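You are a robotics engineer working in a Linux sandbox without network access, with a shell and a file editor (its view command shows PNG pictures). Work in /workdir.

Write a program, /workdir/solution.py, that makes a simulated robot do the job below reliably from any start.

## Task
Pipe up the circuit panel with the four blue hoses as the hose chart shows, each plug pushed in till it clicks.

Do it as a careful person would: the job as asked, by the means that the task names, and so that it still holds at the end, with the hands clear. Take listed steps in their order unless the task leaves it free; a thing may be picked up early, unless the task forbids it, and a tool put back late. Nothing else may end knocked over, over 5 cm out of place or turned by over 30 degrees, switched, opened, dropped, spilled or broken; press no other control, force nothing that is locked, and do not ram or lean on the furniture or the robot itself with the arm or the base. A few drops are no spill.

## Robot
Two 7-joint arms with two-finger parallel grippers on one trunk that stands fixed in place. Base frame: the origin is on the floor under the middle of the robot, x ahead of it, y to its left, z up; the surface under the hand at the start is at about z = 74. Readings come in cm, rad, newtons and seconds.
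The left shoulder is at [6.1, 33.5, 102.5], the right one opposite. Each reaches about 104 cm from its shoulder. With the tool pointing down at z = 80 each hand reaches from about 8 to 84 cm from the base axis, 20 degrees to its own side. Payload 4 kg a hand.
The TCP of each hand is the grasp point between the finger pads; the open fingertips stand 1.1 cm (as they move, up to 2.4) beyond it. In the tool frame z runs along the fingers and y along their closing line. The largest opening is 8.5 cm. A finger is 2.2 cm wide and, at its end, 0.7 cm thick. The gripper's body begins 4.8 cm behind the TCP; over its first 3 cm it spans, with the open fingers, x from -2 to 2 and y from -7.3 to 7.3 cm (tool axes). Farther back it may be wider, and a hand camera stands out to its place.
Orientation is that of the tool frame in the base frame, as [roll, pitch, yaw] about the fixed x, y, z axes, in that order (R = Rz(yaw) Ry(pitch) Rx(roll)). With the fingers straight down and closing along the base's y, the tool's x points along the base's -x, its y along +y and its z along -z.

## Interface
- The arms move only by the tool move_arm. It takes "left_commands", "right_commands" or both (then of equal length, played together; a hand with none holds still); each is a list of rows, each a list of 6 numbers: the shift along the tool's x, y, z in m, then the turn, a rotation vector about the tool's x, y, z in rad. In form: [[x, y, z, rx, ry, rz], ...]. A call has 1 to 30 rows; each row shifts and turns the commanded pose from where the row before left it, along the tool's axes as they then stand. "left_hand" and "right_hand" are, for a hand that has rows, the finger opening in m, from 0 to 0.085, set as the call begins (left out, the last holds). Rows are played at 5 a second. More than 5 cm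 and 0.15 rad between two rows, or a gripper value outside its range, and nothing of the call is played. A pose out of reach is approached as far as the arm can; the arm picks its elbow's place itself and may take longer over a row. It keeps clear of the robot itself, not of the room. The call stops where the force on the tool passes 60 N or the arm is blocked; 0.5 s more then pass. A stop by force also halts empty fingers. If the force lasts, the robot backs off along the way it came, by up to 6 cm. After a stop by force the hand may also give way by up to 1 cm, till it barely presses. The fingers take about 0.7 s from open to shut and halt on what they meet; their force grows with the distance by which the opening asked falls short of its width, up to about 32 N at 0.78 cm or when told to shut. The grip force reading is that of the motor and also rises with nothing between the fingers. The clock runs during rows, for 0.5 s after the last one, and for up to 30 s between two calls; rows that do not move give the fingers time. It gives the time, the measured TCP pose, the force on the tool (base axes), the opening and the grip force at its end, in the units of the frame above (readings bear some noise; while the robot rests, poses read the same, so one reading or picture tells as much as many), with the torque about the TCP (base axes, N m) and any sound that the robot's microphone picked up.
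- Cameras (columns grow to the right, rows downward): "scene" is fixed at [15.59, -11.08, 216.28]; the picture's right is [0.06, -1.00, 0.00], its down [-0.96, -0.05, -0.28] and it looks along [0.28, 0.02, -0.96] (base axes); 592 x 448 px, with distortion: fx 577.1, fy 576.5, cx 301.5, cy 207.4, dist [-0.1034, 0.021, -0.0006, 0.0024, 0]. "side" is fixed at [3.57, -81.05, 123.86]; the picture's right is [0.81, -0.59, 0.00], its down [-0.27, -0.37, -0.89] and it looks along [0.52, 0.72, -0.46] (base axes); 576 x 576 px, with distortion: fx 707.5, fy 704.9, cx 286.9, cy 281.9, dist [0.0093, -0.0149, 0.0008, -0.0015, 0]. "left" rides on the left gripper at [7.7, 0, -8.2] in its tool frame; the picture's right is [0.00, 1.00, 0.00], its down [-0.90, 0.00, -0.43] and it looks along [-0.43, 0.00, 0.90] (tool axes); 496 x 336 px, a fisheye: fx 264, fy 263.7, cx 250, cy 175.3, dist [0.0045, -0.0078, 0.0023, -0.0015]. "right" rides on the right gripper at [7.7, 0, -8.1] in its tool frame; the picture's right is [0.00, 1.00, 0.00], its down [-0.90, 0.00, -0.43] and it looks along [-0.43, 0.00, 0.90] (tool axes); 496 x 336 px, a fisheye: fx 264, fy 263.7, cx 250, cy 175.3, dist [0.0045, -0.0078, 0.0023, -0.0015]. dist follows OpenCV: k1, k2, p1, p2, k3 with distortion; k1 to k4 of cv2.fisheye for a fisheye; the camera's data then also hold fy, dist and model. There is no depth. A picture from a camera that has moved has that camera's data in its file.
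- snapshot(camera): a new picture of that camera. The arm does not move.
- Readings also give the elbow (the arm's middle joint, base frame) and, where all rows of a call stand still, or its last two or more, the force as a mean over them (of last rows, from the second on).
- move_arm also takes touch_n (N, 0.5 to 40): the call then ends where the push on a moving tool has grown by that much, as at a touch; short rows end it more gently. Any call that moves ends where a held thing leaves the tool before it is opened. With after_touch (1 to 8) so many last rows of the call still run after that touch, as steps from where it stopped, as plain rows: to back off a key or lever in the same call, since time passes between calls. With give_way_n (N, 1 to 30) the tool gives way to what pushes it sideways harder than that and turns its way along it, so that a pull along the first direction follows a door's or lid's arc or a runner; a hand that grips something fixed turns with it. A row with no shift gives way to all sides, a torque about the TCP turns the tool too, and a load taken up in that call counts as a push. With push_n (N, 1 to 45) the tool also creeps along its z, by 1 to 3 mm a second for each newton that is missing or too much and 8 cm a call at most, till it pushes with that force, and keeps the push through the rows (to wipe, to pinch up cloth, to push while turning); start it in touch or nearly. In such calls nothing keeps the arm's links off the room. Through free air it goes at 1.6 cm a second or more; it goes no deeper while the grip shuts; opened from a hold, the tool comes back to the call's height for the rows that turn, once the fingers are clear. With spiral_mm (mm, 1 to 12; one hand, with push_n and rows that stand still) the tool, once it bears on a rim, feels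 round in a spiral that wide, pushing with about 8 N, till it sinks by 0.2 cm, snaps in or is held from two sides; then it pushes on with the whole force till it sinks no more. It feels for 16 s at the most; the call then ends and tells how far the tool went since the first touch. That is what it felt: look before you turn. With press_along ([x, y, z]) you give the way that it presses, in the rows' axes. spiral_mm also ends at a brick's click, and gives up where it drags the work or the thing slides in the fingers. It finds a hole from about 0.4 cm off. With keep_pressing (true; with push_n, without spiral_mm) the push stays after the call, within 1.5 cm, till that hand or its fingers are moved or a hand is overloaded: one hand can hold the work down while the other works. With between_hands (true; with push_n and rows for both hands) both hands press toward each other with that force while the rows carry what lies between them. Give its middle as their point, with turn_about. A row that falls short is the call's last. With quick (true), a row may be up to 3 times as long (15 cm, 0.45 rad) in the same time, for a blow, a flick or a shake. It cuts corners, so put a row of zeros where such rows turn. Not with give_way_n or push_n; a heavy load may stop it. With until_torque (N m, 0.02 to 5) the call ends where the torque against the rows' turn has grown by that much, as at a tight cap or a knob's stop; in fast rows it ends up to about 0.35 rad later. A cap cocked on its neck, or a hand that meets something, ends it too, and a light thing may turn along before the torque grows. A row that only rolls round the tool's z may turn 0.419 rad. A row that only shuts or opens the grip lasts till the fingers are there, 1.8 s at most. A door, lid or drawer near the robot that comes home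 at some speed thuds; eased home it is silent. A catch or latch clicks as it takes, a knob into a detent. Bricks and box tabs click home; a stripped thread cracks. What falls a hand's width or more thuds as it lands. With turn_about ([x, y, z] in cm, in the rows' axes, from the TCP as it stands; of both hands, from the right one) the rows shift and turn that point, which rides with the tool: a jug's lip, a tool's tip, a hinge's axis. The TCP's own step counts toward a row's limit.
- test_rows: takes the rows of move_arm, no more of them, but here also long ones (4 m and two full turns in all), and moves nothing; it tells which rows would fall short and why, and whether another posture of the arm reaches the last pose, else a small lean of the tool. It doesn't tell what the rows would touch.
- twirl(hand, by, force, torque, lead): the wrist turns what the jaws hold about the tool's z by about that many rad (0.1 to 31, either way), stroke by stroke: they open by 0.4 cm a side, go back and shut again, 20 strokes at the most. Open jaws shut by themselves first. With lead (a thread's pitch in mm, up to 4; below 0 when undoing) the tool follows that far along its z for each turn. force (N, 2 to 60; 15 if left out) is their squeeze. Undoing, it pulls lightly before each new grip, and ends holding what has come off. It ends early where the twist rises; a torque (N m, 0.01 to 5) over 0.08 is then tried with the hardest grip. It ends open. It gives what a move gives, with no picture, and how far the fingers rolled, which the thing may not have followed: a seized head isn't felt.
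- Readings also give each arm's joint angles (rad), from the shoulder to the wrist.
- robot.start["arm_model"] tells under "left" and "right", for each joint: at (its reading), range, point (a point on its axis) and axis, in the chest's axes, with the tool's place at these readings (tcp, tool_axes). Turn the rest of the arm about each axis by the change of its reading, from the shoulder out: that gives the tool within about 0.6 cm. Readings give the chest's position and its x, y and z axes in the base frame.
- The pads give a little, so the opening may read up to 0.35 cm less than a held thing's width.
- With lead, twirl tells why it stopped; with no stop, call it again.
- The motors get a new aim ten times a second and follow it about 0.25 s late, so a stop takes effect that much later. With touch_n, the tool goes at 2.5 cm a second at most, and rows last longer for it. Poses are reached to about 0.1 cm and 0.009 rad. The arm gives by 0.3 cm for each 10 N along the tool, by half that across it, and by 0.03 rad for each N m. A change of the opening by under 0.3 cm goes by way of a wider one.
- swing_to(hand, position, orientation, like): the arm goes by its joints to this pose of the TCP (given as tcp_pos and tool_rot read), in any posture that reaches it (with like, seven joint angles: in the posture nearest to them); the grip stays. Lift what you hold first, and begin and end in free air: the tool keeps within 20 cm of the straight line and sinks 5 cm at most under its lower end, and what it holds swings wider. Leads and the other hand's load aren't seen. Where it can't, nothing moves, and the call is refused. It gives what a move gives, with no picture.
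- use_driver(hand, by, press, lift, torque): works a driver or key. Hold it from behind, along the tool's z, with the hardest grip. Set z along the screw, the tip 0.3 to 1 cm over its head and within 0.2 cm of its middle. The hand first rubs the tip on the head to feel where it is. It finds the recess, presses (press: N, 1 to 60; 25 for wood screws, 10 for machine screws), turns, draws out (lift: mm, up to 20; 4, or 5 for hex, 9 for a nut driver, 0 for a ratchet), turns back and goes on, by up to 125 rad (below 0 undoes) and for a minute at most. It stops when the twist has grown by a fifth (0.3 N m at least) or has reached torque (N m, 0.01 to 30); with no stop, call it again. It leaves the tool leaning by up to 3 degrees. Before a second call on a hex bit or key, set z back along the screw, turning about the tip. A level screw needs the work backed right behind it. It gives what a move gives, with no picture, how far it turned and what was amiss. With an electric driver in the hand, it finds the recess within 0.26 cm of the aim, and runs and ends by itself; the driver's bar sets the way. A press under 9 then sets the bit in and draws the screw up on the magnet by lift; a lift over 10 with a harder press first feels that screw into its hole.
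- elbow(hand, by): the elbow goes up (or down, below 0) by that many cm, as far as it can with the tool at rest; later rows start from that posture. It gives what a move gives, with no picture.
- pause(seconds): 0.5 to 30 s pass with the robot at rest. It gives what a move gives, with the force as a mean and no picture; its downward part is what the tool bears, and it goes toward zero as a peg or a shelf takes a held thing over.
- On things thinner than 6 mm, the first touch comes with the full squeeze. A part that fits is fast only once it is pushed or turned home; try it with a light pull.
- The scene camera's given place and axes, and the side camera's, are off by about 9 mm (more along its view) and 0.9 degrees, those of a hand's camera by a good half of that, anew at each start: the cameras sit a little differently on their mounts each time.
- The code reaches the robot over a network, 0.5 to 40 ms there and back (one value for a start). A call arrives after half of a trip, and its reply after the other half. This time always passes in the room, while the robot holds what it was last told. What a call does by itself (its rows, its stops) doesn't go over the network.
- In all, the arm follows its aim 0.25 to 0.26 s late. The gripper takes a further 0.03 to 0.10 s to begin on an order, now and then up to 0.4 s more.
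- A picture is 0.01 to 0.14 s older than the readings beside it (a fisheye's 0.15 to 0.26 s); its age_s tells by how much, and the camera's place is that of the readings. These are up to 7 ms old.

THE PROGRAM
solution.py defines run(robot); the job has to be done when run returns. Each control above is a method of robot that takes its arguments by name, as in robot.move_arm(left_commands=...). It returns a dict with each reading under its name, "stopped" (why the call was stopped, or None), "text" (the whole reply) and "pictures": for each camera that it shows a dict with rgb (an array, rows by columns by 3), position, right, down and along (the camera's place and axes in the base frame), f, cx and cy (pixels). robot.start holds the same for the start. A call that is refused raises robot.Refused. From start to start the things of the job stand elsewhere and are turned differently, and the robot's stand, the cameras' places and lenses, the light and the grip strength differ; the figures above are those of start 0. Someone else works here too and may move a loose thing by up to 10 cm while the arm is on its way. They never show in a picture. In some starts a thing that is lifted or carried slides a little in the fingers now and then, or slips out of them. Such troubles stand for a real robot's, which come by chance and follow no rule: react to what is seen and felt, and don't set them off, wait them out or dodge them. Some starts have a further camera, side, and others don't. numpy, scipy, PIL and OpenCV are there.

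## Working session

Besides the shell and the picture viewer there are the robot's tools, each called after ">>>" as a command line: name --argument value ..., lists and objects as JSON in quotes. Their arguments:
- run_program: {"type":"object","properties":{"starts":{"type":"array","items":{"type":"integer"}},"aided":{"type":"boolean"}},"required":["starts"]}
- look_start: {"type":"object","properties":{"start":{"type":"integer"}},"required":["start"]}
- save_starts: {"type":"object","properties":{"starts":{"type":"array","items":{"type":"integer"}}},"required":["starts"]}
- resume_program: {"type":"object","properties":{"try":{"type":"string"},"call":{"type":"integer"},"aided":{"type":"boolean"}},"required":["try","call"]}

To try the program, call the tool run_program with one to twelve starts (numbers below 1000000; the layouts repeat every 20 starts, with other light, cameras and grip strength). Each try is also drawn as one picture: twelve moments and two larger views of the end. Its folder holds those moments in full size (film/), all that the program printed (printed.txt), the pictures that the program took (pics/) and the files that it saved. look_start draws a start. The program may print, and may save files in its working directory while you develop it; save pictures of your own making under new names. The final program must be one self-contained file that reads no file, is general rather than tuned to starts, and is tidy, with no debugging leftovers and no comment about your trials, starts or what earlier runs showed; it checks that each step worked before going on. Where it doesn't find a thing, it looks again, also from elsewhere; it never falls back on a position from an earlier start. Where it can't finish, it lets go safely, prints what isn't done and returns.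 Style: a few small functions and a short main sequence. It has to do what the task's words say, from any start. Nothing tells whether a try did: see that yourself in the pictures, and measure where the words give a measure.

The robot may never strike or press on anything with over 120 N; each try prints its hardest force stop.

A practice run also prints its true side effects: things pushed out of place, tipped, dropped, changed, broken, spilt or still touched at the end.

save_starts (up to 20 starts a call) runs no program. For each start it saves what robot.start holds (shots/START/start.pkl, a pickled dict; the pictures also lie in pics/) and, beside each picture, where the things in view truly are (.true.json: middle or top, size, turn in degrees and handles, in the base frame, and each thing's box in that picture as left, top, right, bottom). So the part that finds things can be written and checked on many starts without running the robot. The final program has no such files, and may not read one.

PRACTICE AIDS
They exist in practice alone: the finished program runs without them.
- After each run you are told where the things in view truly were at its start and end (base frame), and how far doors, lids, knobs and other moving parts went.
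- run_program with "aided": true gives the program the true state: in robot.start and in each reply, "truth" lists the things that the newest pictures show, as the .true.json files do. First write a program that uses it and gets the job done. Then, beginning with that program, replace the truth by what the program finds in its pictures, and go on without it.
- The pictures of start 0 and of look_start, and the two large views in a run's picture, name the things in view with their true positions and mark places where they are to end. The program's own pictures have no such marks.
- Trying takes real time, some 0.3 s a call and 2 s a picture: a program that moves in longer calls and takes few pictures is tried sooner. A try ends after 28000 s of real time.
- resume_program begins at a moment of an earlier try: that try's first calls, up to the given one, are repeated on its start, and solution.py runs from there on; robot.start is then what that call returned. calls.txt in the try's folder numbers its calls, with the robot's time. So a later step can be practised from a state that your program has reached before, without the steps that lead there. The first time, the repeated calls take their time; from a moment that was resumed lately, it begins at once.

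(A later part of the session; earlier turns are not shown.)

View /workdir/v/m.png

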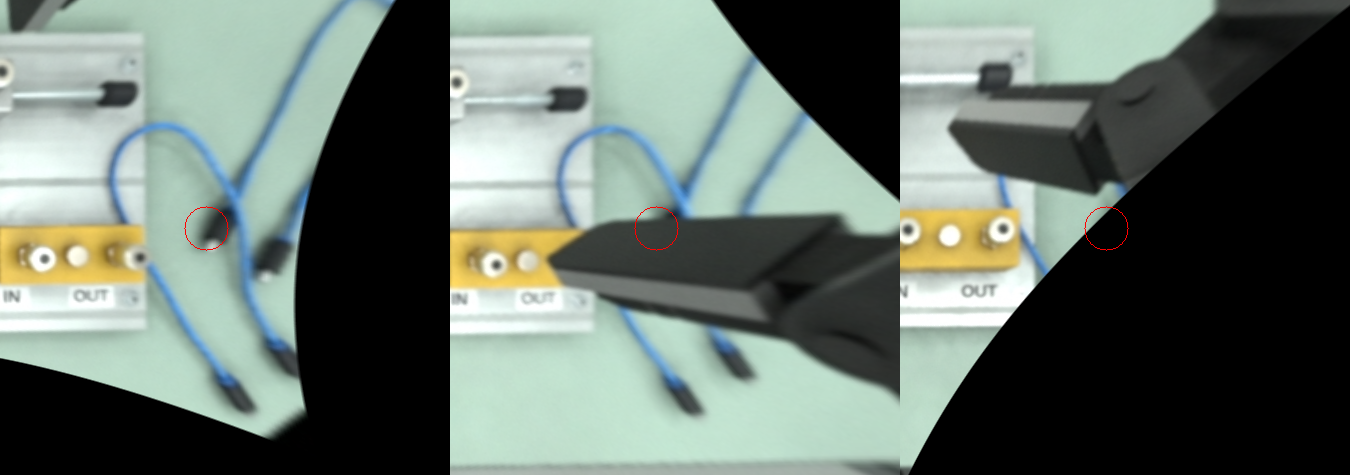

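```bash
cd /workdir && wc -l src/*.py dev/hook.py && cat src/a_base.py
```

```text
  243 src/a_base.py
   94 src/b_panel.py
   47 src/c_chart.py
  154 src/d_hoses.py
  192 src/e_plan.py
  213 src/f_act.py
  168 src/g_main.py
   32 dev/hook.py
 1143 total
import collections
import functools
import itertools

import cv2
import numpy as np
from scipy.optimize import least_squares
from scipy.spatial import cKDTree
from scipy.spatial.transform import Rotation

UP = np.array([0.0, 0.0, 1.0])
TABLE_Z = 74.0
SIDE = {"left": 1, "right": -1}
CAMERA_IN_TOOL = np.array([7.7, 0.0, -8.2])


class Trouble(Exception):
    """A step did not work out; the hand has to be freed and the step tried anew."""


# ---------------------------------------------------------------- geometry

def unit(v):
    return v / (np.linalg.norm(v, axis=-1, keepdims=True) + 1e-12)


def turn(axis, degrees):
    return Rotation.from_euler(axis, degrees, degrees=True).as_matrix()


def tool_axes(yaw, lean):
    """Fingers down, then leaned toward the camera's side and turned about the vertical."""
    return turn("z", yaw) @ np.diag([-1.0, 1.0, -1.0]) @ turn("y", lean)


def grid(*axes):
    return np.stack(np.meshgrid(*axes, indexing="ij"), -1)


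def chroma(rgb, floor=8):
    """Redness and blueness against green, which hardly depend on the brightness."""
    log = np.log(rgb.astype(np.float32) + floor)
    return log[..., 0] - log[..., 1], log[..., 2] - log[..., 1]


class View:
    """One picture with its camera; `mount` is the correction of the camera's given place."""

    def __init__(self, picture, mount=None):
        self.picture = picture
        self.rgb = picture["rgb"]
        self.clear = np.ones(self.rgb.shape[:2], np.float32)
        self.mount = np.zeros(6) if mount is None else mount
        u, _, vt = np.linalg.svd(np.array([picture[k] for k in ("right", "down", "along")], float).T)
        self.given = np.array(picture["position"], float), u @ vt

    def place(self, mount=None):
        mount = self.mount if mount is None else mount
        p, R = self.given
        return p + R @ mount[:3], R @ Rotation.from_rotvec(mount[3:]).as_matrix()

    def project(self, points, mount=None):
        p, R = self.place(mount)
        x, y, z = np.moveaxis((points - p) @ R, -1, 0)
        k = self.picture["dist"]
        if self.picture["model"] == "fisheye":
            r = np.hypot(x, y) + 1e-9
            angle = np.minimum(np.arctan2(r, z), 1.6)
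            scale = angle * np.polyval([k[3], k[2], k[1], k[0], 1], angle ** 2) / r
            u, v = x * scale, y * scale
        else:
            x, y = (np.clip(c / np.maximum(z, 1e-3), -1.2, 1.2) for c in (x, y))
            r2 = x * x + y * y
            scale = np.polyval([k[4], k[1], k[0], 1], r2)
            u = x * scale + 2 * k[2] * x * y + k[3] * (r2 + 2 * x * x)
            v = y * scale + 2 * k[3] * x * y + k[2] * (r2 + 2 * y * y)
        return np.stack([self.picture["f"] * u + self.picture["cx"], self.picture["fy"] * v + self.picture["cy"]], -1)

    def paint(self, image, points, value):
        """Fills the outline of the convex body with these points in a map of this picture."""
        cv2.fillConvexPoly(image, cv2.convexHull(np.rint(self.project(points)).astype(np.int32)), value)

    def maps(self):
        """For each pixel: how black it is, how much it looks like a hose, and whether the view is clear."""
        value = self.rgb.max(2).astype(np.float32)
        around = cv2.morphologyEx(cv2.GaussianBlur(value, (0, 0), 1.5), cv2.MORPH_CLOSE, np.ones((41, 41)))
        black = np.clip((0.76 - value / np.maximum(around, 0.7 * np.median(value))) / 0.46, 0, 1)
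        red, blue = chroma(cv2.GaussianBlur(self.rgb, (0, 0), 0.7), 25)
        hose = cv2.morphologyEx(blue - red, cv2.MORPH_TOPHAT, np.ones((13, 13))) * np.clip((blue - red) / 0.2, 0, 1)
        hose = np.clip(hose / max(0.3, np.percentile(hose, 99.7)), 0, 1)
        return (np.dstack([black * (1 - hose), hose, np.ones_like(hose)]) * self.clear[..., None]).astype(np.float32)

    def sample(self, image, points, outside=0.0):
        """The values of a map of this picture at points of the room."""
        uv = self.project(points).astype(np.float32).reshape(-1, 2)
        rows = np.resize(uv, (len(uv) // 1000 + 1, min(len(uv), 1000), 2))
        values = cv2.remap(image, rows[..., 0], rows[..., 1], cv2.INTER_LINEAR, borderValue=(outside,) * 4)
        return values.reshape(-1, *image.shape[2:])[:len(uv)].reshape(*points.shape[:-1], *image.shape[2:])


# ---------------------------------------------------------------- arms

class Chain:
    """The kinematics of one arm, for many sets of joint angles at once."""

    def __init__(self, start, name):
        model = start["arm_model"][name]
        origin, axes = np.array(start["chest position"]), np.array(start["chest axes"])
        self.at, self.range = np.array(model["at"]), np.array(model["range"])
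        self.point, self.axis = np.array(model["point"]) @ axes + origin, unit(np.array(model["axis"]) @ axes)
        self.tcp, self.tool = np.array(model["tcp"]) @ axes + origin, (np.array(model["tool_axes"]) @ axes).T

    def forward(self, q):
        """TCP, tool axes, and a point and the direction of each joint's axis."""
        R, t = np.tile(np.eye(3), (len(q), 1, 1)), np.zeros((len(q), 3))
        points, axes = [], []
        for point, axis, angle in zip(self.point, self.axis, (q - self.at).T):
            points.append(R @ point + t)
            axes.append(R @ axis)
            R = R @ Rotation.from_rotvec(angle[:, None] * axis).as_matrix()
            t = points[-1] - R @ point
        return R @ self.tcp + t, R @ self.tool, np.stack(points, 1), np.stack(axes, 1)

    def step(self, q, p, R, damping=1e-3):
        """The least joint motion toward a pose, and how far off the pose was."""
        tcp, tool, points, axes = self.forward(q)
        twist = Rotation.from_matrix(R @ tool.transpose(0, 2, 1)).as_rotvec()
        error = np.concatenate([(p - tcp) / 30, twist], 1)
        J = np.concatenate([np.cross(axes, tcp[:, None] - points) / 30, axes], 2)
        dq = (J @ np.linalg.solve(J.transpose(0, 2, 1) @ J + damping * np.eye(6), error[..., None]))[..., 0]
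        return q + dq / np.maximum(1, np.abs(dq).max(1, keepdims=True) / 0.5), np.linalg.norm(error, axis=1)

    def margin(self, q):
        """How far the joints are from their stops, and the elbow from being stretched."""
        return np.minimum(np.minimum(q - self.range[:, 0], self.range[:, 1] - q).min(-1), q[..., 3] - 0.25)

    def strain(self, q):
        """What speaks against postures: joints near their stops, an elbow that is low or by the trunk."""
        elbow, margin = self.forward(q)[2][:, 3], self.margin(q)
        strain = (5 * np.maximum(0.3 - margin, 0) + 0.08 * np.maximum(110 - elbow[:, 2], 0)
                  + 0.06 * np.maximum(18 - np.hypot(elbow[:, 0] + 3, elbow[:, 1]), 0))
        return np.where((margin > 0.08) & (elbow[:, 2] > 97), strain, np.inf)

    def postures(self, p, R, near):
        """Elbow-up postures that reach a pose, with the elbow in many places."""
        q = np.array([near] + [[0.5 * s, 0.7, s, 1.4, -0.5 * s, 1.4, roll]
                               for s in np.linspace(-1.8, 1.8, 13) for roll in (-2.2, 0, 2.2)])
        for _ in range(25):
            q, error = self.step(q, p, R)
        q = (q + np.pi) % (2 * np.pi) - np.pi
        found = []
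        for posture in q[(error < 2e-3) & (self.margin(q) > 0.1) & (q[:, 1] > 0) & (q[:, 5] > 0.15)]:
            if all(np.abs(posture - other).max() > 0.2 for other in found):
                found.append(posture)
        return np.array(found).reshape(-1, 7)


def finger_boxes(width):
    """Boxes (low corner, high corner) in tool axes that hold the two fingers at an opening."""
    h = width / 2
    dz = np.sqrt(5.75 ** 2 - (h - 0.55) ** 2) - 5.72
    one = np.array([[(-1.1, h, dz - 1.35), (1.1, h + 0.8, dz + 2.38)], [(-1.35, h + 0.5, dz - 1.4), (1.35, h + 1.5, dz + 0.7)],
                    [(-1.95, h, dz - 3.4), (1.95, h + 3.2, dz - 1.3)], [(-1.95, 0, -5), (1.95, min(h + 4.6, 7.3), dz - 3.4)]])
    return np.concatenate([one, np.sort(one * [1, -1, 1], 1)])


def box_points(box, spacing):
    """Points on the faces of a box."""
    points = grid(*[np.linspace(low, high, int((high - low) / spacing) + 2) for low, high in zip(*box)]).reshape(-1, 3)
    return points[((points == box[0]) | (points == box[1])).any(1)]


def between(poses, step, angle):
    """Positions and axes at even steps (cm, rad) from the first pose through the others."""
    pieces = [tuple(part[None] for part in poses[0])]
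    for (p0, R0), (p1, R1) in zip(poses, poses[1:]):
        twist = Rotation.from_matrix(R0.T @ R1).as_rotvec()
        count = int(max(np.linalg.norm(p1 - p0) / step, np.linalg.norm(twist) / angle)) + 1
        shares = np.arange(1, count + 1)[:, None] / count
        pieces.append((p0 + shares * (p1 - p0), R0 @ Rotation.from_rotvec(shares * twist).as_matrix()))
    return tuple(np.concatenate(part) for part in zip(*pieces))


def rows_through(poses, step):
    """Rows for move_arm that lead from the first pose through the others."""
    p, R = between(poses, step, 0.14)
    shifts = (np.diff(p, axis=0)[:, None] @ R[:-1])[:, 0] / 100
    return np.c_[shifts, Rotation.from_matrix(R[:-1].transpose(0, 2, 1) @ R[1:]).as_rotvec()].tolist()


class Hand:
    """One arm with its gripper and camera."""

    def __init__(self, robot, name):
        self.robot, self.name, self.side = robot, name, SIDE[name]
        self.chain = Chain(robot.start, name)
        self.mount = np.zeros(6)
        self.reply = robot.start
        self.heard = []

    def read(self, what):
        return np.array(self.reply[f"{self.name}_{what}"], float)

    def pose(self):
        return self.read("tcp_pos"), Rotation.from_euler("xyz", self.read("tool_rot")).as_matrix()

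    def note(self, reply):
        self.reply = reply
        self.heard += [line for line in reply["text"].splitlines() if line.startswith("heard")]
        return reply["stopped"]

    def play(self, rows, width=None, **options):
        """Plays the rows; returns why they were stopped, if they were."""
        if width is not None:
            options[f"{self.name}_hand"] = width / 100
        for i in range(0, len(rows), 30):
            stopped = self.note(self.robot.move_arm(**{f"{self.name}_commands": rows[i:i + 30]}, **options))
            if stopped:
                return stopped
        return None

    def go(self, *poses, step=4.5, rest=0, **options):
        return self.play(rows_through([self.pose(), *poses], step) + [[0] * 6] * rest, **options)

    def rest(self, rows=1, **options):
        self.play([[0] * 6] * rows, **options)

    def swing(self, posture):
        """Goes to a posture by the joints; returns whether it got there."""
        p, R = (x[0] for x in self.chain.forward(posture[None])[:2])
        try:
            return not self.note(self.robot.swing_to(hand=self.name, position=p.tolist(), like=posture.tolist(),
                                                     orientation=Rotation.from_matrix(R).as_euler("xyz").tolist()))
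        except self.robot.Refused:
            return False

    def look(self):
        view = View(self.robot.snapshot(camera=self.name)["pictures"][self.name], self.mount)
        p, R = self.pose()
        for box in finger_boxes(float(self.read("width"))):
            view.paint(view.clear, p + box_points(box, 1.0) @ R.T, 0)
        return view
```

```bash
cd /workdir && cat src/b_panel.py src/c_chart.py
```

```text
# ---------------------------------------------------------------- the panel
# Panel axes: origin on the table under port A, x toward the chart, y toward the gauge.

PORTS = {"AIR": (10.7, 15.3, 6.65), "REAR": (11.0, 3.3, 7.25), "FRONT": (11.0, -9.7, 7.25), "G": (0.2, 15.3, 5.85),
         "P": (0, 5, 6.25), "A": (0, 0, 6.25), "B": (0, -5, 6.25), "IN": (0, -13, 5.65), "OUT": (0, -19, 5.65)}
PARTS = {"plate": (5.1, -1.2, 11.2, 22.0, 1.25), "air": (10.7, 15.3, 2.2, 2.8, 4.85), "valve": (0, 0, 2.0, 7.5, 4.45),
         "throttle": (0, -16, 1.8, 5.0, 3.85), "coil": (0, 8.7, 1.5, 1.2, 4.1), "gauge": (0.2, 17, 1.8, 3.2, 4.1),
         "rear": (11, 3.3, 1.6, 1.6, 5.45), "front": (11, -9.7, 1.6, 1.6, 5.45), "barrel": (11, -3.2, 1.2, 5, 4.8),
         "rod": (11, -15, 0.4, 4, 3.9), "knob": (11, -19.3, 0.9, 1.2, 4.4)}  # middle, half sizes, height


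def block_colours(rgb):
    """Maps of what is red, blue and yellow."""
    red, blue = chroma(rgb)
    return np.stack([(red > 0.5) & (blue > -0.45), (blue > 0.22) & (red < -0.25),
                     (blue < -0.42) & (red > -0.05) & (red < 0.45)], -1).astype(np.float32)


def panel_roughly(views):
    """(x, y, z, yaw) of the panel from its three coloured blocks, or None."""
    floor = grid(np.arange(15, 75, 0.5), np.arange(-50, 50, 0.5), [TABLE_Z + 4.4])[:, :, 0]
    colours = np.max([view.sample(block_colours(view.rgb), floor) for view in views], 0)
    around = grid(*[np.arange(-48, 49) * 0.5] * 2)
    best, found = 0.35, None
    for yaw in range(-30, 31, 2):
        local, score = around @ turn("z", yaw)[:2, :2], 0
        for k, part in enumerate(("air", "valve", "throttle")):
            beyond = (np.abs(local - PARTS[part][:2]) - PARTS[part][2:4]).max(-1)
            inside, rim = beyond < 0, (beyond >= 0) & (beyond < 2)
            kernel = inside / inside.sum() - rim / rim.sum()
            score = score + cv2.filter2D(colours[..., k], -1, kernel, borderType=cv2.BORDER_CONSTANT) / 3
        if score.max() > best:
            best, found = score.max(), np.r_[floor.reshape(-1, 3)[score.argmax(), :2], TABLE_Z, yaw]
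    return found


def on_panel(panel, points):
    return np.asarray(points, float) @ turn("z", panel[3]).T + panel[:3]


def part_points(panel, name):
    x, y, half_x, half_y, top = PARTS[name]
    return on_panel(panel, box_points([(x - half_x, y - half_y, 1.25), (x + half_x, y + half_y, top)], 1.0))


def ground(panel, points, margin=0.0):
    """The height of the table or the panel under points, with the panel's parts widened by a margin."""
    local = (points - panel[:3]) @ turn("z", panel[3])
    height = np.zeros(points.shape[:-1])
    for x, y, half_x, half_y, top in [*PARTS.values(), *[(x, y, 0.75, 0.75, z) for x, y, z in PORTS.values()]]:
        inside = (np.abs(local[..., 0] - x) < half_x + margin) & (np.abs(local[..., 1] - y) < half_y + margin)
        height = np.maximum(height, inside * top)
    return panel[2] + height


def sight_bore(view, port, reach):
    """The pixel of the dark bore in its bright ring within reach of a port's place, or None."""
    ticks = np.arange(-round(reach / 0.04) - 14, round(reach / 0.04) + 15) * 0.04
    patch = view.sample(view.rgb.mean(2, dtype=np.float32), port + grid(ticks, ticks, [0])[:, :, 0])
    radius = np.linalg.norm(grid(*[np.arange(-14, 15) * 0.04] * 2), axis=-1)
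    ring = np.clip((radius - 0.32) / 0.25 + 0.5, 0, 1).astype(np.float32)
    scores = cv2.matchTemplate(patch, ring, cv2.TM_CCOEFF_NORMED, mask=(radius < 0.56).astype(np.float32))
    scores = np.where(np.abs(scores) <= 1, scores, 0)
    i, j = np.unravel_index(scores[2:-2, 2:-2].argmax(), (len(scores) - 4,) * 2)
    near = scores[i:i + 5, j:j + 5]
    if near[2, 2] < max(0.85, near.max()):
        return None
    spot = np.average(grid(np.arange(i, i + 5), np.arange(j, j + 5)), (0, 1), np.maximum(near - near.max() + 0.04, 0))
    return view.project(port + np.r_[(spot - len(scores) // 2) * 0.04, 0])


def fit_panel(panel, views, mounts):
    """Fits the panel's place and the cameras' mounts (in place) to the bores that the views show.

    Returns the panel and, for each mount, the number of bores that agree with it."""
    owner = [next(k for k, mount in enumerate(mounts) if view.mount is mount) for view in views]
    for reach, scale in ((1.8, 2.0), (0.6, 0.5), (0.3, 0.3)):
        sights = [(k, view, i, sight_bore(view, port, reach)) for k, view in zip(owner, views)
                  for i, port in enumerate(on_panel(panel, list(PORTS.values())))]
        sights = [sight for sight in sights if sight[3] is not None]

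        def misfit(x):
            ports, trial = on_panel(x[:4], list(PORTS.values())), x[4:].reshape(-1, 6)
            return np.concatenate([(trial * [0.1, 0.1, 0.1, 6, 6, 6]).ravel()]
                                  + [view.project(ports[i], trial[k]) - uv for k, view, i, uv in sights])

        fit = least_squares(misfit, np.concatenate([panel, *mounts]), loss="cauchy", f_scale=scale, x_scale="jac")
        panel = fit.x[:4]
        for mount, value in zip(mounts, fit.x[4:].reshape(-1, 6)):
            mount[:] = value
    good = np.abs(fit.fun[6 * len(mounts):]).reshape(-1, 2).max(1) < 0.7
    return panel, np.bincount([sight[0] for sight, ok in zip(sights, good) if ok], minlength=len(mounts))


# ---------------------------------------------------------------- the chart
# It leans back on its stand and shows the panel a little smaller. Its place is (x, y, yaw) of its lower edge.

CHART_LEAN, CHART_SCALE, CHART_ORIGIN = np.radians(29), 0.885, np.array([12.0, 1.0])


def on_chart(chart, points):
    """Where the chart (or each of many charts) shows these points of the panel."""
    up, left = np.moveaxis(points * CHART_SCALE + CHART_ORIGIN, -1, 0)
    x, y, yaw = (c.reshape(c.shape + (1,) * up.ndim) for c in np.moveaxis(chart, -1, 0))
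    back, cos, sin = up * np.sin(CHART_LEAN), np.cos(np.radians(yaw)), np.sin(np.radians(yaw))
    return np.stack(np.broadcast_arrays(x + back * cos - left * sin, y + back * sin + left * cos,
                                        TABLE_Z + up * np.cos(CHART_LEAN)), -1)


def find_chart(view, panel):
    """The chart's place from the three coloured blocks drawn on it, or None."""
    red, blue = chroma(cv2.GaussianBlur(view.rgb, (0, 0), 0.8))
    square = np.array([(1, 0.6), (1, -0.6), (-1, 0.6), (-1, -0.6), (0.6, 1), (-0.6, 1), (0.6, -1), (-0.6, -1)])
    charts = grid(panel[0] + np.arange(13, 50, 1.5), np.arange(-45, 45, 1.5), np.arange(-40, 41, 5)).reshape(-1, 3)
    for gap, step in ((1.1, 0.4), (0.6, 0.1), (0.4, 0)):
        score = 1
        for part, colour in (("air", red), ("valve", blue - red), ("throttle", -blue)):
            middle, half = np.reshape(PARTS[part][:4], (2, 2))
            inside, outside = (view.sample(colour, on_chart(charts, middle + square * (half + d))) for d in (-gap, gap))
            score = score * np.maximum(np.sort(inside - outside)[:, :7].mean(1), 0)
        chart = charts[score.argmax()]
        charts = chart + grid(*[np.arange(-5, 6) * step] * 3).reshape(-1, 3) * [1, 1, 3]
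    return chart if score.max() > 0.02 else None


def read_chart(view, chart):
    """The four pairs of ports that the chart joins by straight or bowed blue lines, or None."""
    red, blue = chroma(view.rgb)
    lines = cv2.dilate(cv2.morphologyEx(blue - red, cv2.MORPH_TOPHAT, np.ones((9, 9))), np.ones((3, 3)))
    t, bows = np.linspace(0, 1, 40)[:, None], np.arange(-8, 8.1, 0.25)[:, None, None]
    strength = {}
    for pair in itertools.combinations(PORTS, 2):
        a, b = (np.array(PORTS[name][:2], float) for name in pair)
        paths = a + t * (b - a) + 4 * t * (1 - t) * bows * unit(b - a)[::-1] * [1, -1]
        between = np.minimum(t, 1 - t)[:, 0] * np.linalg.norm(b - a) > 1.1
        strength[pair] = np.percentile(view.sample(lines, on_chart(chart, paths[:, between])), 6, axis=1).max()
    best = sorted(strength, key=strength.get, reverse=True)
    distinct = strength[best[3]] > max(0.15, 2.5 * strength[best[4]])
    return best[:4] if distinct and len(set(sum(best[:4], ()))) == 8 else None
```

```bash
cd /workdir && cat src/d_hoses.py src/e_plan.py
```

```text
# ---------------------------------------------------------------- plugs and hoses
# A plug's place is (x, y, z, yaw, pitch): the middle of its black body and the way its tip points.

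PLUG_RADIUS, PLUG_TIP, PLUG_TAIL, SEATED = 0.65, 2.3, 1.65, 1.3
HOSE_LENGTH, HALF_STEPS = 44.7, 30


def tip_way(plug):
    yaw, pitch = np.radians(np.moveaxis(plug[..., 3:], -1, 0))
    return np.stack([np.cos(yaw) * np.cos(pitch), np.sin(yaw) * np.cos(pitch), np.sin(pitch)], -1)


def plug_likeness(views, plugs):
    """How well each of these places fits a black barrel with a hose behind it; about 1 for a true plug."""
    middle, axis = plugs[:, None, :3], tip_way(plugs)[:, None]
    length, across = grid([-1.0, -0.35, 0.35, 1.0], [-1, 1]).reshape(-1, 2, 1).transpose(1, 0, 2)
    end, beside = grid([-1, 1], [-0.45, 0.45]).reshape(-1, 2, 1).transpose(1, 0, 2)
    total, weight = 0, 0
    for view in views:
        sight = middle - view.place()[0]
        normal = np.cross(axis, unit(sight))
        sine = np.maximum(np.linalg.norm(normal, axis=-1, keepdims=True), 0.3)
        cosine = (axis * unit(sight)).sum(-1, keepdims=True)
        normal, bulge = unit(normal), 0.47 * np.where(end > 0, np.abs(cosine), -cosine)
        outline = [np.concatenate([length * axis + across * (PLUG_RADIUS + gap) * normal,
                                   end * (1.3 + (bulge + gap) / sine) * axis + beside * normal], 1) for gap in (-0.22, 0.22)]
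        inside, outside, line = (view.sample(view.maps, middle + points) for points in
                                 (*outline, np.array([[-2.0], [-2.6], [-3.2], [2.0]]) * axis))
        edge = inside[..., 0] - outside[..., 0]
        score = 0.6 * (edge + 0.4 * inside[..., 1])[:, :8].mean(1) + 0.4 * edge[:, 8:].mean(1) + line[..., 1] @ [0.15, 0.1, 0.05, -0.1]
        seen = outside[..., 2].min(1) * 900 / (sight[:, 0] ** 2).sum(1).clip(400)
        total, weight = total + seen * score, weight + seen
    return total / (weight + 0.1)


def fit_plug(views, panel, plug, spread):
    """The best place near a guess, and its likeness; a plug that can lie flat is taken to do so."""
    fits = []
    for flat in (True, False):
        best, random = np.array(plug, float), np.random.default_rng(0)
        for shrink in 0.7 ** np.arange(8):
            trials = best + random.normal(size=(200, 5)) * shrink * [spread, spread, spread, 15, 15]
            lowest = ground(panel, trials[:, :3]) + PLUG_RADIUS
            trials[:, 2], trials[:, 4] = (lowest, 0) if flat else (np.maximum(trials[:, 2], lowest), trials[:, 4])
            best = trials[np.argsort(-plug_likeness(views, trials))[:15]].mean(0)
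        fits.append((best, plug_likeness(views, best[None])[0]))
    return fits[0] if fits[0][1] > fits[1][1] - 0.06 else fits[1]


def find_plugs(views, panel):
    """The places of the plugs that the views show on the table and the panel."""
    space = grid(panel[0] + np.arange(-22, 36, 0.5), np.arange(-70, 70, 0.5), panel[2] + np.arange(0.65, 9, 0.6))
    black, _, clear = np.moveaxis([view.sample(cv2.blur(view.maps, (3, 3)), space) for view in views], -1, 0)
    dark = np.where(clear.sum(0) > 1.9, (black + 1 - clear).min(0), 0) * (space[..., 2] > ground(panel, space) + 0.4)
    dark = cv2.blur(dark.astype(np.float32), (2, 2), anchor=(0, 0)) * 0.3 + dark * 0.7
    seeds = space[dark > 0.6]
    ways = grid(np.arange(0, 360, 20), [-50, -25, 0, 25]).reshape(-1, 2)
    trials = np.concatenate([np.repeat(seeds, len(ways), 0), np.tile(ways, (len(seeds), 1))], 1)
    likeness = plug_likeness(views, trials) if len(trials) else np.zeros(1)
    fits = []
    while likeness.max() > 0.45:
        seed = trials[likeness.argmax()]
        fits.append(fit_plug(views, panel, seed, 0.4))
        likeness[np.linalg.norm((trials[:, :3] - seed[:3]) * [1, 1, 0.3], axis=1) < 1.3] = 0
    plugs, known = [], [part_points(panel, name).mean(0) + 0.6 * UP for name in ("coil", "knob")]
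    for plug, score in sorted(fits, key=lambda fit: -fit[1]):
        offsets = np.array(known) - plug[:3]
        in_line = any(np.linalg.norm(np.cross(offsets, unit(plug[:3] - view.place()[0])), axis=1).min() < 1.4 for view in views)
        if score > (0.85 if in_line else 0.6) and np.linalg.norm(offsets, axis=1).min() > 1.2:
            plugs.append(plug)
            known.append(plug[:3])
    return plugs


def follow_hose(evidence, panel, plug):
    """Many trial paths from a plug to the middle of its hose, with their scores and last directions."""
    bends = grid(np.radians([-38, -26, -15, -6, 0, 6, 15, 26, 38]), np.radians([-35, -14, 0, 14, 35])).reshape(-1, 2)
    ways, scores = -tip_way(plug)[None], np.zeros(1)
    paths = (plug[:3] + PLUG_TAIL * ways)[:, None]
    for _ in range(HALF_STEPS):
        across = unit(np.cross(ways, UP) + [1e-6, 0, 0])[:, None]
        trials = unit(ways[:, None] + np.tan(bends[:, :1]) * across + np.tan(bends[:, 1:]) * np.cross(across, ways[:, None]))
        points = paths[:, -1:] + HOSE_LENGTH / 2 / HALF_STEPS * trials
        height = points[..., 2] - ground(panel, points, -0.2) - 0.2
        hose, weight = np.moveaxis(sum(view.sample(image, points) for view, image in evidence), -1, 0)
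        gain = (hose + 0.12) / (weight + 0.3)
        gain -= 0.7 * (bends ** 2).sum(1) + 0.012 * height.clip(0, 8) + 2 * (-height - 0.1).clip(0)
        points, trials, totals = points.reshape(-1, 3), trials.reshape(-1, 3), (scores[:, None] + gain).ravel()
        keep = best_of_each(np.c_[points, trials] * 2, totals, 1)[:2500]
        retraced = np.linalg.norm((paths[keep // len(bends), :-3] - points[keep, None]) * [1, 1, 0.25], axis=2) < 0.65
        totals[keep] -= 0.5 * retraced.any(1)
        keep = keep[best_of_each(points[keep] / 2, totals[keep], 25)[:500]]
        paths, ways, scores = np.concatenate([paths[keep // len(bends)], points[keep, None]], 1), trials[keep], totals[keep]
    return paths, scores, ways


def best_of_each(cells, scores, count):
    """The indices of the few best scores in each cell of a unit grid, the best first."""
    keys = np.rint(cells).astype(np.int64) @ 1000 ** np.arange(cells.shape[1], dtype=np.int64)
    order = np.lexsort((-scores, keys))
    order = order[np.arange(len(order)) - np.searchsorted(keys[order], keys[order]) < count]
    return order[np.argsort(-scores[order])]


def join_halves(one, other):
    """The rating (near 0.8 for a true hose) and the course of the best hose made of two halves."""
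    gaps = np.linalg.norm(one[0][:, None, -1] - other[0][:, -1], axis=2)
    ratings = one[1][:, None] + other[1] - 3 * gaps.clip(0.3, 8) - 3 * (1 + one[2] @ other[2].T)
    j = ratings.argmax(1)
    shared = np.linalg.norm(one[0][:, :-2, None] - other[0][j, None, :-2], axis=3).min(2) < 0.5
    ratings = ratings.max(1) - 0.4 * shared.sum(1)
    i = ratings.argmax()
    return ratings[i] / (2 * HALF_STEPS), np.concatenate([one[0][i], other[0][j[i], -2::-1]])


def hose_evidence(view, panel):
    """How much each pixel speaks for a hose, and its weight; the fingers and the blue valve have none."""
    image, weight = cv2.GaussianBlur(view.maps[..., 1], (0, 0), 0.8), view.clear.copy()
    view.paint(weight, part_points(panel, "valve"), 0)
    return np.dstack([weight * image / np.maximum(cv2.dilate(image, np.ones((5, 5))), 0.3), weight])


def trace_hoses(views, panel, plugs, anchors, finished):
    """Follows the hoses from loose plugs; `anchors` are seated plugs with a loose other end, `finished` pairs of seated ones.

    Returns for each loose plug its hose's course and the index of its anchor or None, and the courses of the finished."""
    evidence = [(view, hose_evidence(view, panel)) for view in views]
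    halves = [follow_hose(evidence, panel, end) for end in plugs + anchors]
    gains, joined = {}, {}
    for i, j in itertools.combinations(range(len(halves)), 2):
        if i < len(plugs):
            rating, joined[i, j] = join_halves(halves[i], halves[j])
            gains[i, j] = rating - (0.55 if j < len(plugs) else 0.35)
    trace("ratings", {k: round(float(v), 2) for k, v in gains.items() if v > -0.05})  #D
    hoses = [(paths[scores.argmax()], None) for paths, scores, _ in halves[:len(plugs)]]
    for i, j in best_matching(gains, list(range(len(halves))))[1]:
        hoses[i] = joined[i, j], None if j < len(plugs) else j - len(plugs)
        if j < len(plugs):
            hoses[j] = joined[i, j][::-1], None
    return hoses, [join_halves(*(follow_hose(evidence, panel, end) for end in ends))[1] for ends in finished]


def best_matching(gains, ends):
    """The total gain and the pairs of the best way to pair ends off."""
    if len(ends) < 2:
        return 0, []
    options = [best_matching(gains, ends[1:])]
    for other in ends[1:]:
        if gains.get((ends[0], other), 0) > 0:
            gain, pairs = best_matching(gains, [end for end in ends[1:] if end != other])
            options.append((gain + gains[ends[0], other], pairs + [(ends[0], other)]))
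    return max(options, key=lambda option: option[0])


# ---------------------------------------------------------------- planning
# A plug is taken with the fingers slanted over its hose, so that it stands upright when they slant the other way.

BODY_BOXES = np.array([[(-2, -7, -9), (2, 7, -5)], [(-3.8, -4.3, -14), (3.8, 4.3, -7.5)], [(-4.7, -4.7, -36), (4.7, 4.7, -14)],
                       [(0, -5, -19), (9, 5, -14.5)], [(6.5, -1.6, -11.6), (10.3, 1.6, -7.6)], [(-6, -1.6, -12), (-3.8, 1.6, -9)]])
OPENING, CELL = 2.4, 0.25
CARRY_Z, HANGING_Z = TABLE_Z + 19, TABLE_Z + 45
FINGERTIPS = np.concatenate([box_points(box, 0.4) for width in (1.3, OPENING) for box in finger_boxes(width)[[0, 4]]])
HAND_FINE, HAND_COARSE = (np.concatenate([box_points(box, spacing) for box in (*finger_boxes(OPENING)[[1, 2, 3, 5, 6, 7]], *BODY_BOXES)])
                          for spacing in (1.0, 3.0))


class Obstacles:
    """Height maps of what the hand must not touch, of a berth around that, and of the hoses."""

    def __init__(self, panel, chart, plugs, courses):
        cells = grid(np.arange(0, 120, CELL), np.arange(-90, 90, CELL), [0])[:, :, 0]
        back, left, _ = np.moveaxis((cells - [*chart[:2], 0]) @ turn("z", chart[2]), -1, 0)
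        stand = (np.abs(left) < 22) * (back < 21) * np.clip((back + 1) / np.tan(CHART_LEAN), 0, 28)
        hard = np.maximum(ground(panel, cells), panel[2] + np.maximum(stand, 17 * (cells[..., 0] < 16))).astype(np.float32)
        self.hoses = np.zeros_like(hard)
        for plug in plugs:
            self.raise_to(hard, plug[:3] + np.linspace(-PLUG_TAIL, 1.3, 12)[:, None] * tip_way(plug), PLUG_RADIUS)
        for course in courses:
            self.raise_to(self.hoses, np.linspace(course[:-1], course[1:], 4).reshape(-1, 3), 0.3)
        self.hard, self.berth = cv2.dilate(hard, np.ones((3, 3))), cv2.dilate(hard, np.ones((13, 13))) + 1

    @staticmethod
    def raise_to(heights, points, radius):
        for x, y, z in points[np.argsort(points[:, 2])]:
            spot = np.zeros((9, 9), np.float32)
            cv2.circle(spot, (4, 4), round(radius / CELL - 0.2), z + radius, -1)
            window = heights[max(round(x / CELL) - 4, 0):, max(round((y + 90) / CELL) - 4, 0):][:9, :9]
            np.maximum(window, spot[:len(window), :window.shape[1]], out=window)

    @staticmethod
    def depth(heights, points):
        """How far each point lies under a height map."""
        i, j = (np.clip(np.rint((points[..., k] + 90 * k) / CELL).astype(int), 0, heights.shape[k] - 1) for k in (0, 1))
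        return heights[i, j] - points[..., 2]

    def cost(self, grip, plug):
        """What speaks against the hand holding a plug at this place; the fingertips may come up to a port under it."""
        p, R = grip.pose(plug)
        tips, body = p + FINGERTIPS @ R.T, p + HAND_FINE @ R.T
        if plug[4] == -90:
            tips = tips[np.abs(tips - plug[:3])[:, :2].max(1) > 1.2]
        if self.depth(self.hard, tips).max() > 0 or self.depth(self.hard, body).max() > -0.2:
            return np.inf
        return (0.6 * np.clip(self.depth(self.berth, body).max(), 0, 2) + 3 * np.clip(self.depth(self.hoses, tips).max(), 0, 1)
                + 0.5 * np.clip(self.depth(self.hoses, body).max() + 0.5, 0, 4))

    def clear(self, p, R):
        """Whether the hand keeps a good way off in each of many poses."""
        points = p[..., None, :] + np.concatenate([HAND_COARSE, FINGERTIPS[::40]]) @ np.swapaxes(R, -1, -2)
        return self.depth(self.berth, points).max(-1) < 0


class Grip:
    """How a plug sits in the fingers: their slant against it, and whether the camera is on the hose's side."""

    def __init__(self, slant, flipped=True):
        self.slant, self.flip = slant, turn("z", 180 * flipped)
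        from_corner = np.array([1.36 - 2.2 * np.cos(np.radians(slant)), 0, 0.55]) @ tool_axes(0, slant)
        self.middle = self.flip @ (from_corner + [-1.1, 0, 2.36] if slant else np.array([0, 0, 1.95]))
        self.tip_way = -self.axes(180, 0)[0]

    def axes(self, yaw, pitch):
        return tool_axes(yaw - 180, self.slant + pitch) @ self.flip

    def pose(self, plug):
        """The tool's pose with the plug at this place; standing upright, its yaw points to the hand."""
        R = self.axes(*plug[3:])
        return plug[:3] - R @ self.middle, R


SLANTED = {Grip(38): 0, Grip(30): 0.4}  # with how much each is disliked
UPRIGHT = [Grip(0, True), Grip(0, False)]

# A move begins in `posture`, takes `plug` unless it is held already, and follows `path` to over `goal`, if there is one.
Move = collections.namedtuple("Move", "cost grip plug path goal posture", defaults=[None] * 5)


def heading(degrees):
    return np.array([np.cos(np.radians(degrees)), np.sin(np.radians(degrees))])


def backed(pose, back, up):
    p, R = pose
    return p - back * R[:, 2] + up * UP, R


def approach_path(grip, plug):
    """A pose high over a plug, one from which the camera checks it, and the one that takes it."""
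    take = grip.pose(plug)
    return [(take[0] + 22 * UP, grip.axes(plug[3], min(0, 15 - grip.slant))), backed(take, 5, 5), take]


def leaving_path(pose, back):
    return [backed(pose, back, 1), backed(pose, 1.5 * back, 12), backed(pose, 1.5 * back, 18)]


def carry_path(grip, start, goal):
    """Poses that lift a plug, turn it on the way and bring it over its goal."""
    change = goal - start
    change[3] = (change[3] + 180) % 360 - 180
    places = start + np.array([[0.25], [0.5], [0.75], [1]]) * change
    places[:, 2] = CARRY_Z
    return [grip.pose(place) for place in (start + [0, 0, 6, 0, 0], *places)]


def lifting_path(grip, plug, over):
    """Poses that lift a plug until its hose hangs free over a place."""
    return [grip.pose(plug + [0, 0, 6, 0, 0]), grip.pose(np.r_[over[:2], HANGING_Z, plug[3], -60])]


def laying_path(grip, spot, goal, pitch):
    """Poses that set the lower end of a hanging hose down on a spot and lay the hose from there to over a goal."""
    top = np.r_[spot[:2] + 5 * heading(goal[3]), HANGING_Z - 2, goal[3], pitch]
    return [grip.pose(top), grip.pose(np.r_[goal[:2], CARRY_Z - 3, goal[3:]])]


def path_costs(hand, poses):
    """The postures in which a path can be begun, and for each how hard the arm finds it to follow."""
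    now = hand.read("joint angles")
    q = postures = hand.chain.postures(*poses[0], now)
    costs = np.zeros(len(q))
    for p, R in zip(*between(poses, 6, 0.25)) if len(q) else []:
        for _ in range(2):
            q, error = hand.chain.step(q, p, R)
        costs = np.maximum(costs, np.where(error < 0.05, hand.chain.strain(q), np.inf))
    return postures, costs + 0.08 * np.abs(postures - now).max(1)


def cheapest(hand, obstacles, moves):
    """The move that is best once the arm's own trouble with it is counted; its cost is infinite if none can be made."""
    best = Move(np.inf)
    for move in sorted(moves, key=lambda move: move.cost)[:40]:
        if move.cost + 0.15 >= best.cost:
            break
        before = [] if move.plug is None else approach_path(move.grip, move.plug)
        after = [] if move.goal is None else [move.grip.pose(move.goal), *leaving_path(move.grip.pose(move.goal), 6)]
        if obstacles.clear(*between(before[:2] + move.path, 4, 0.25)).all():
            postures, costs = path_costs(hand, before + move.path + after)
            if len(costs) and move.cost + costs.min() < best.cost:
                best = move._replace(cost=move.cost + costs.min(), posture=postures[costs.argmin()])
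    return best


def seat(panel, port, yaw=0):
    """The place of a plug that is home in a port."""
    return np.r_[on_panel(panel, PORTS[port]) + SEATED * UP, yaw, -90]


def seats_and_costs(obstacles, grip, panel, port, toward):
    """A port's seat turned every way; the hand should lean away from the place toward which the hose is to lie."""
    for yaw in range(0, 360, 15):
        goal = seat(panel, port, yaw)
        yield goal, obstacles.cost(grip, goal) + 1 + heading(yaw) @ unit((toward - goal)[:2])


def plan_second_plug(hand, obstacles, panel, plug, port):
    """The move that takes a plug to a port while the other end of its hose is seated."""
    return cheapest(hand, obstacles, [
        Move(dislike + take_cost + cost, grip, plug, carry_path(grip, plug, goal), goal)
        for grip, dislike in SLANTED.items() if (take_cost := obstacles.cost(grip, plug)) < np.inf
        for goal, cost in seats_and_costs(obstacles, grip, panel, port, plug)])


def free_spots(obstacles, panel, anchor, away):
    """Places on the table, each with a cost, where a plug is easy to take with its hose leading to an anchor."""
    grip, spots = next(iter(SLANTED)), []
    for yaw, reach in grid(np.arange(0, 360, 8), [24, 27, 30]).reshape(-1, 2):
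        spot = np.r_[anchor[:2] + reach * heading(yaw), panel[2] + PLUG_RADIUS, yaw, 0]
        x, y, _ = (spot[:3] - panel[:3]) @ turn("z", panel[3])
        if -15 < x < 12 and abs(y) < 48:
            nearby = spot + [(0, 0, 0, 0, 0), (3, 0, 0, 0, 0), (-3, 0, 0, 0, 0), (0, 3, 0, 0, 0), (0, -3, 0, 0, 0), (0, 0, 0, 15, 0), (0, 0, 0, -15, 0)]
            costs = np.array([obstacles.cost(grip, place) for place in nearby])
            spots.append((costs[0] + costs.clip(0, 5).mean() + 0.1 * abs(reach - 27) - heading(yaw) @ away + 1, spot))
    return sorted((spot for spot in spots if spot[0] < np.inf), key=lambda spot: spot[0])


def handles(panel, plug, course):
    """Places to pick a loose end up by, on the plug and along its hose, each with its distance from the plug."""
    yield plug, 0
    for k in range(2, 26, 2):
        x, y, z = unit(course[k - 1] - course[k + 1])
        if abs(z) < 0.7:
            height = max(course[k, 2] - 0.6, ground(panel, course[k], 1.0) + 0.55)
            yield np.r_[course[k, :2], height, np.degrees(np.arctan2(y, x)), 0], PLUG_TAIL + k * HOSE_LENGTH / 2 / HALF_STEPS
```

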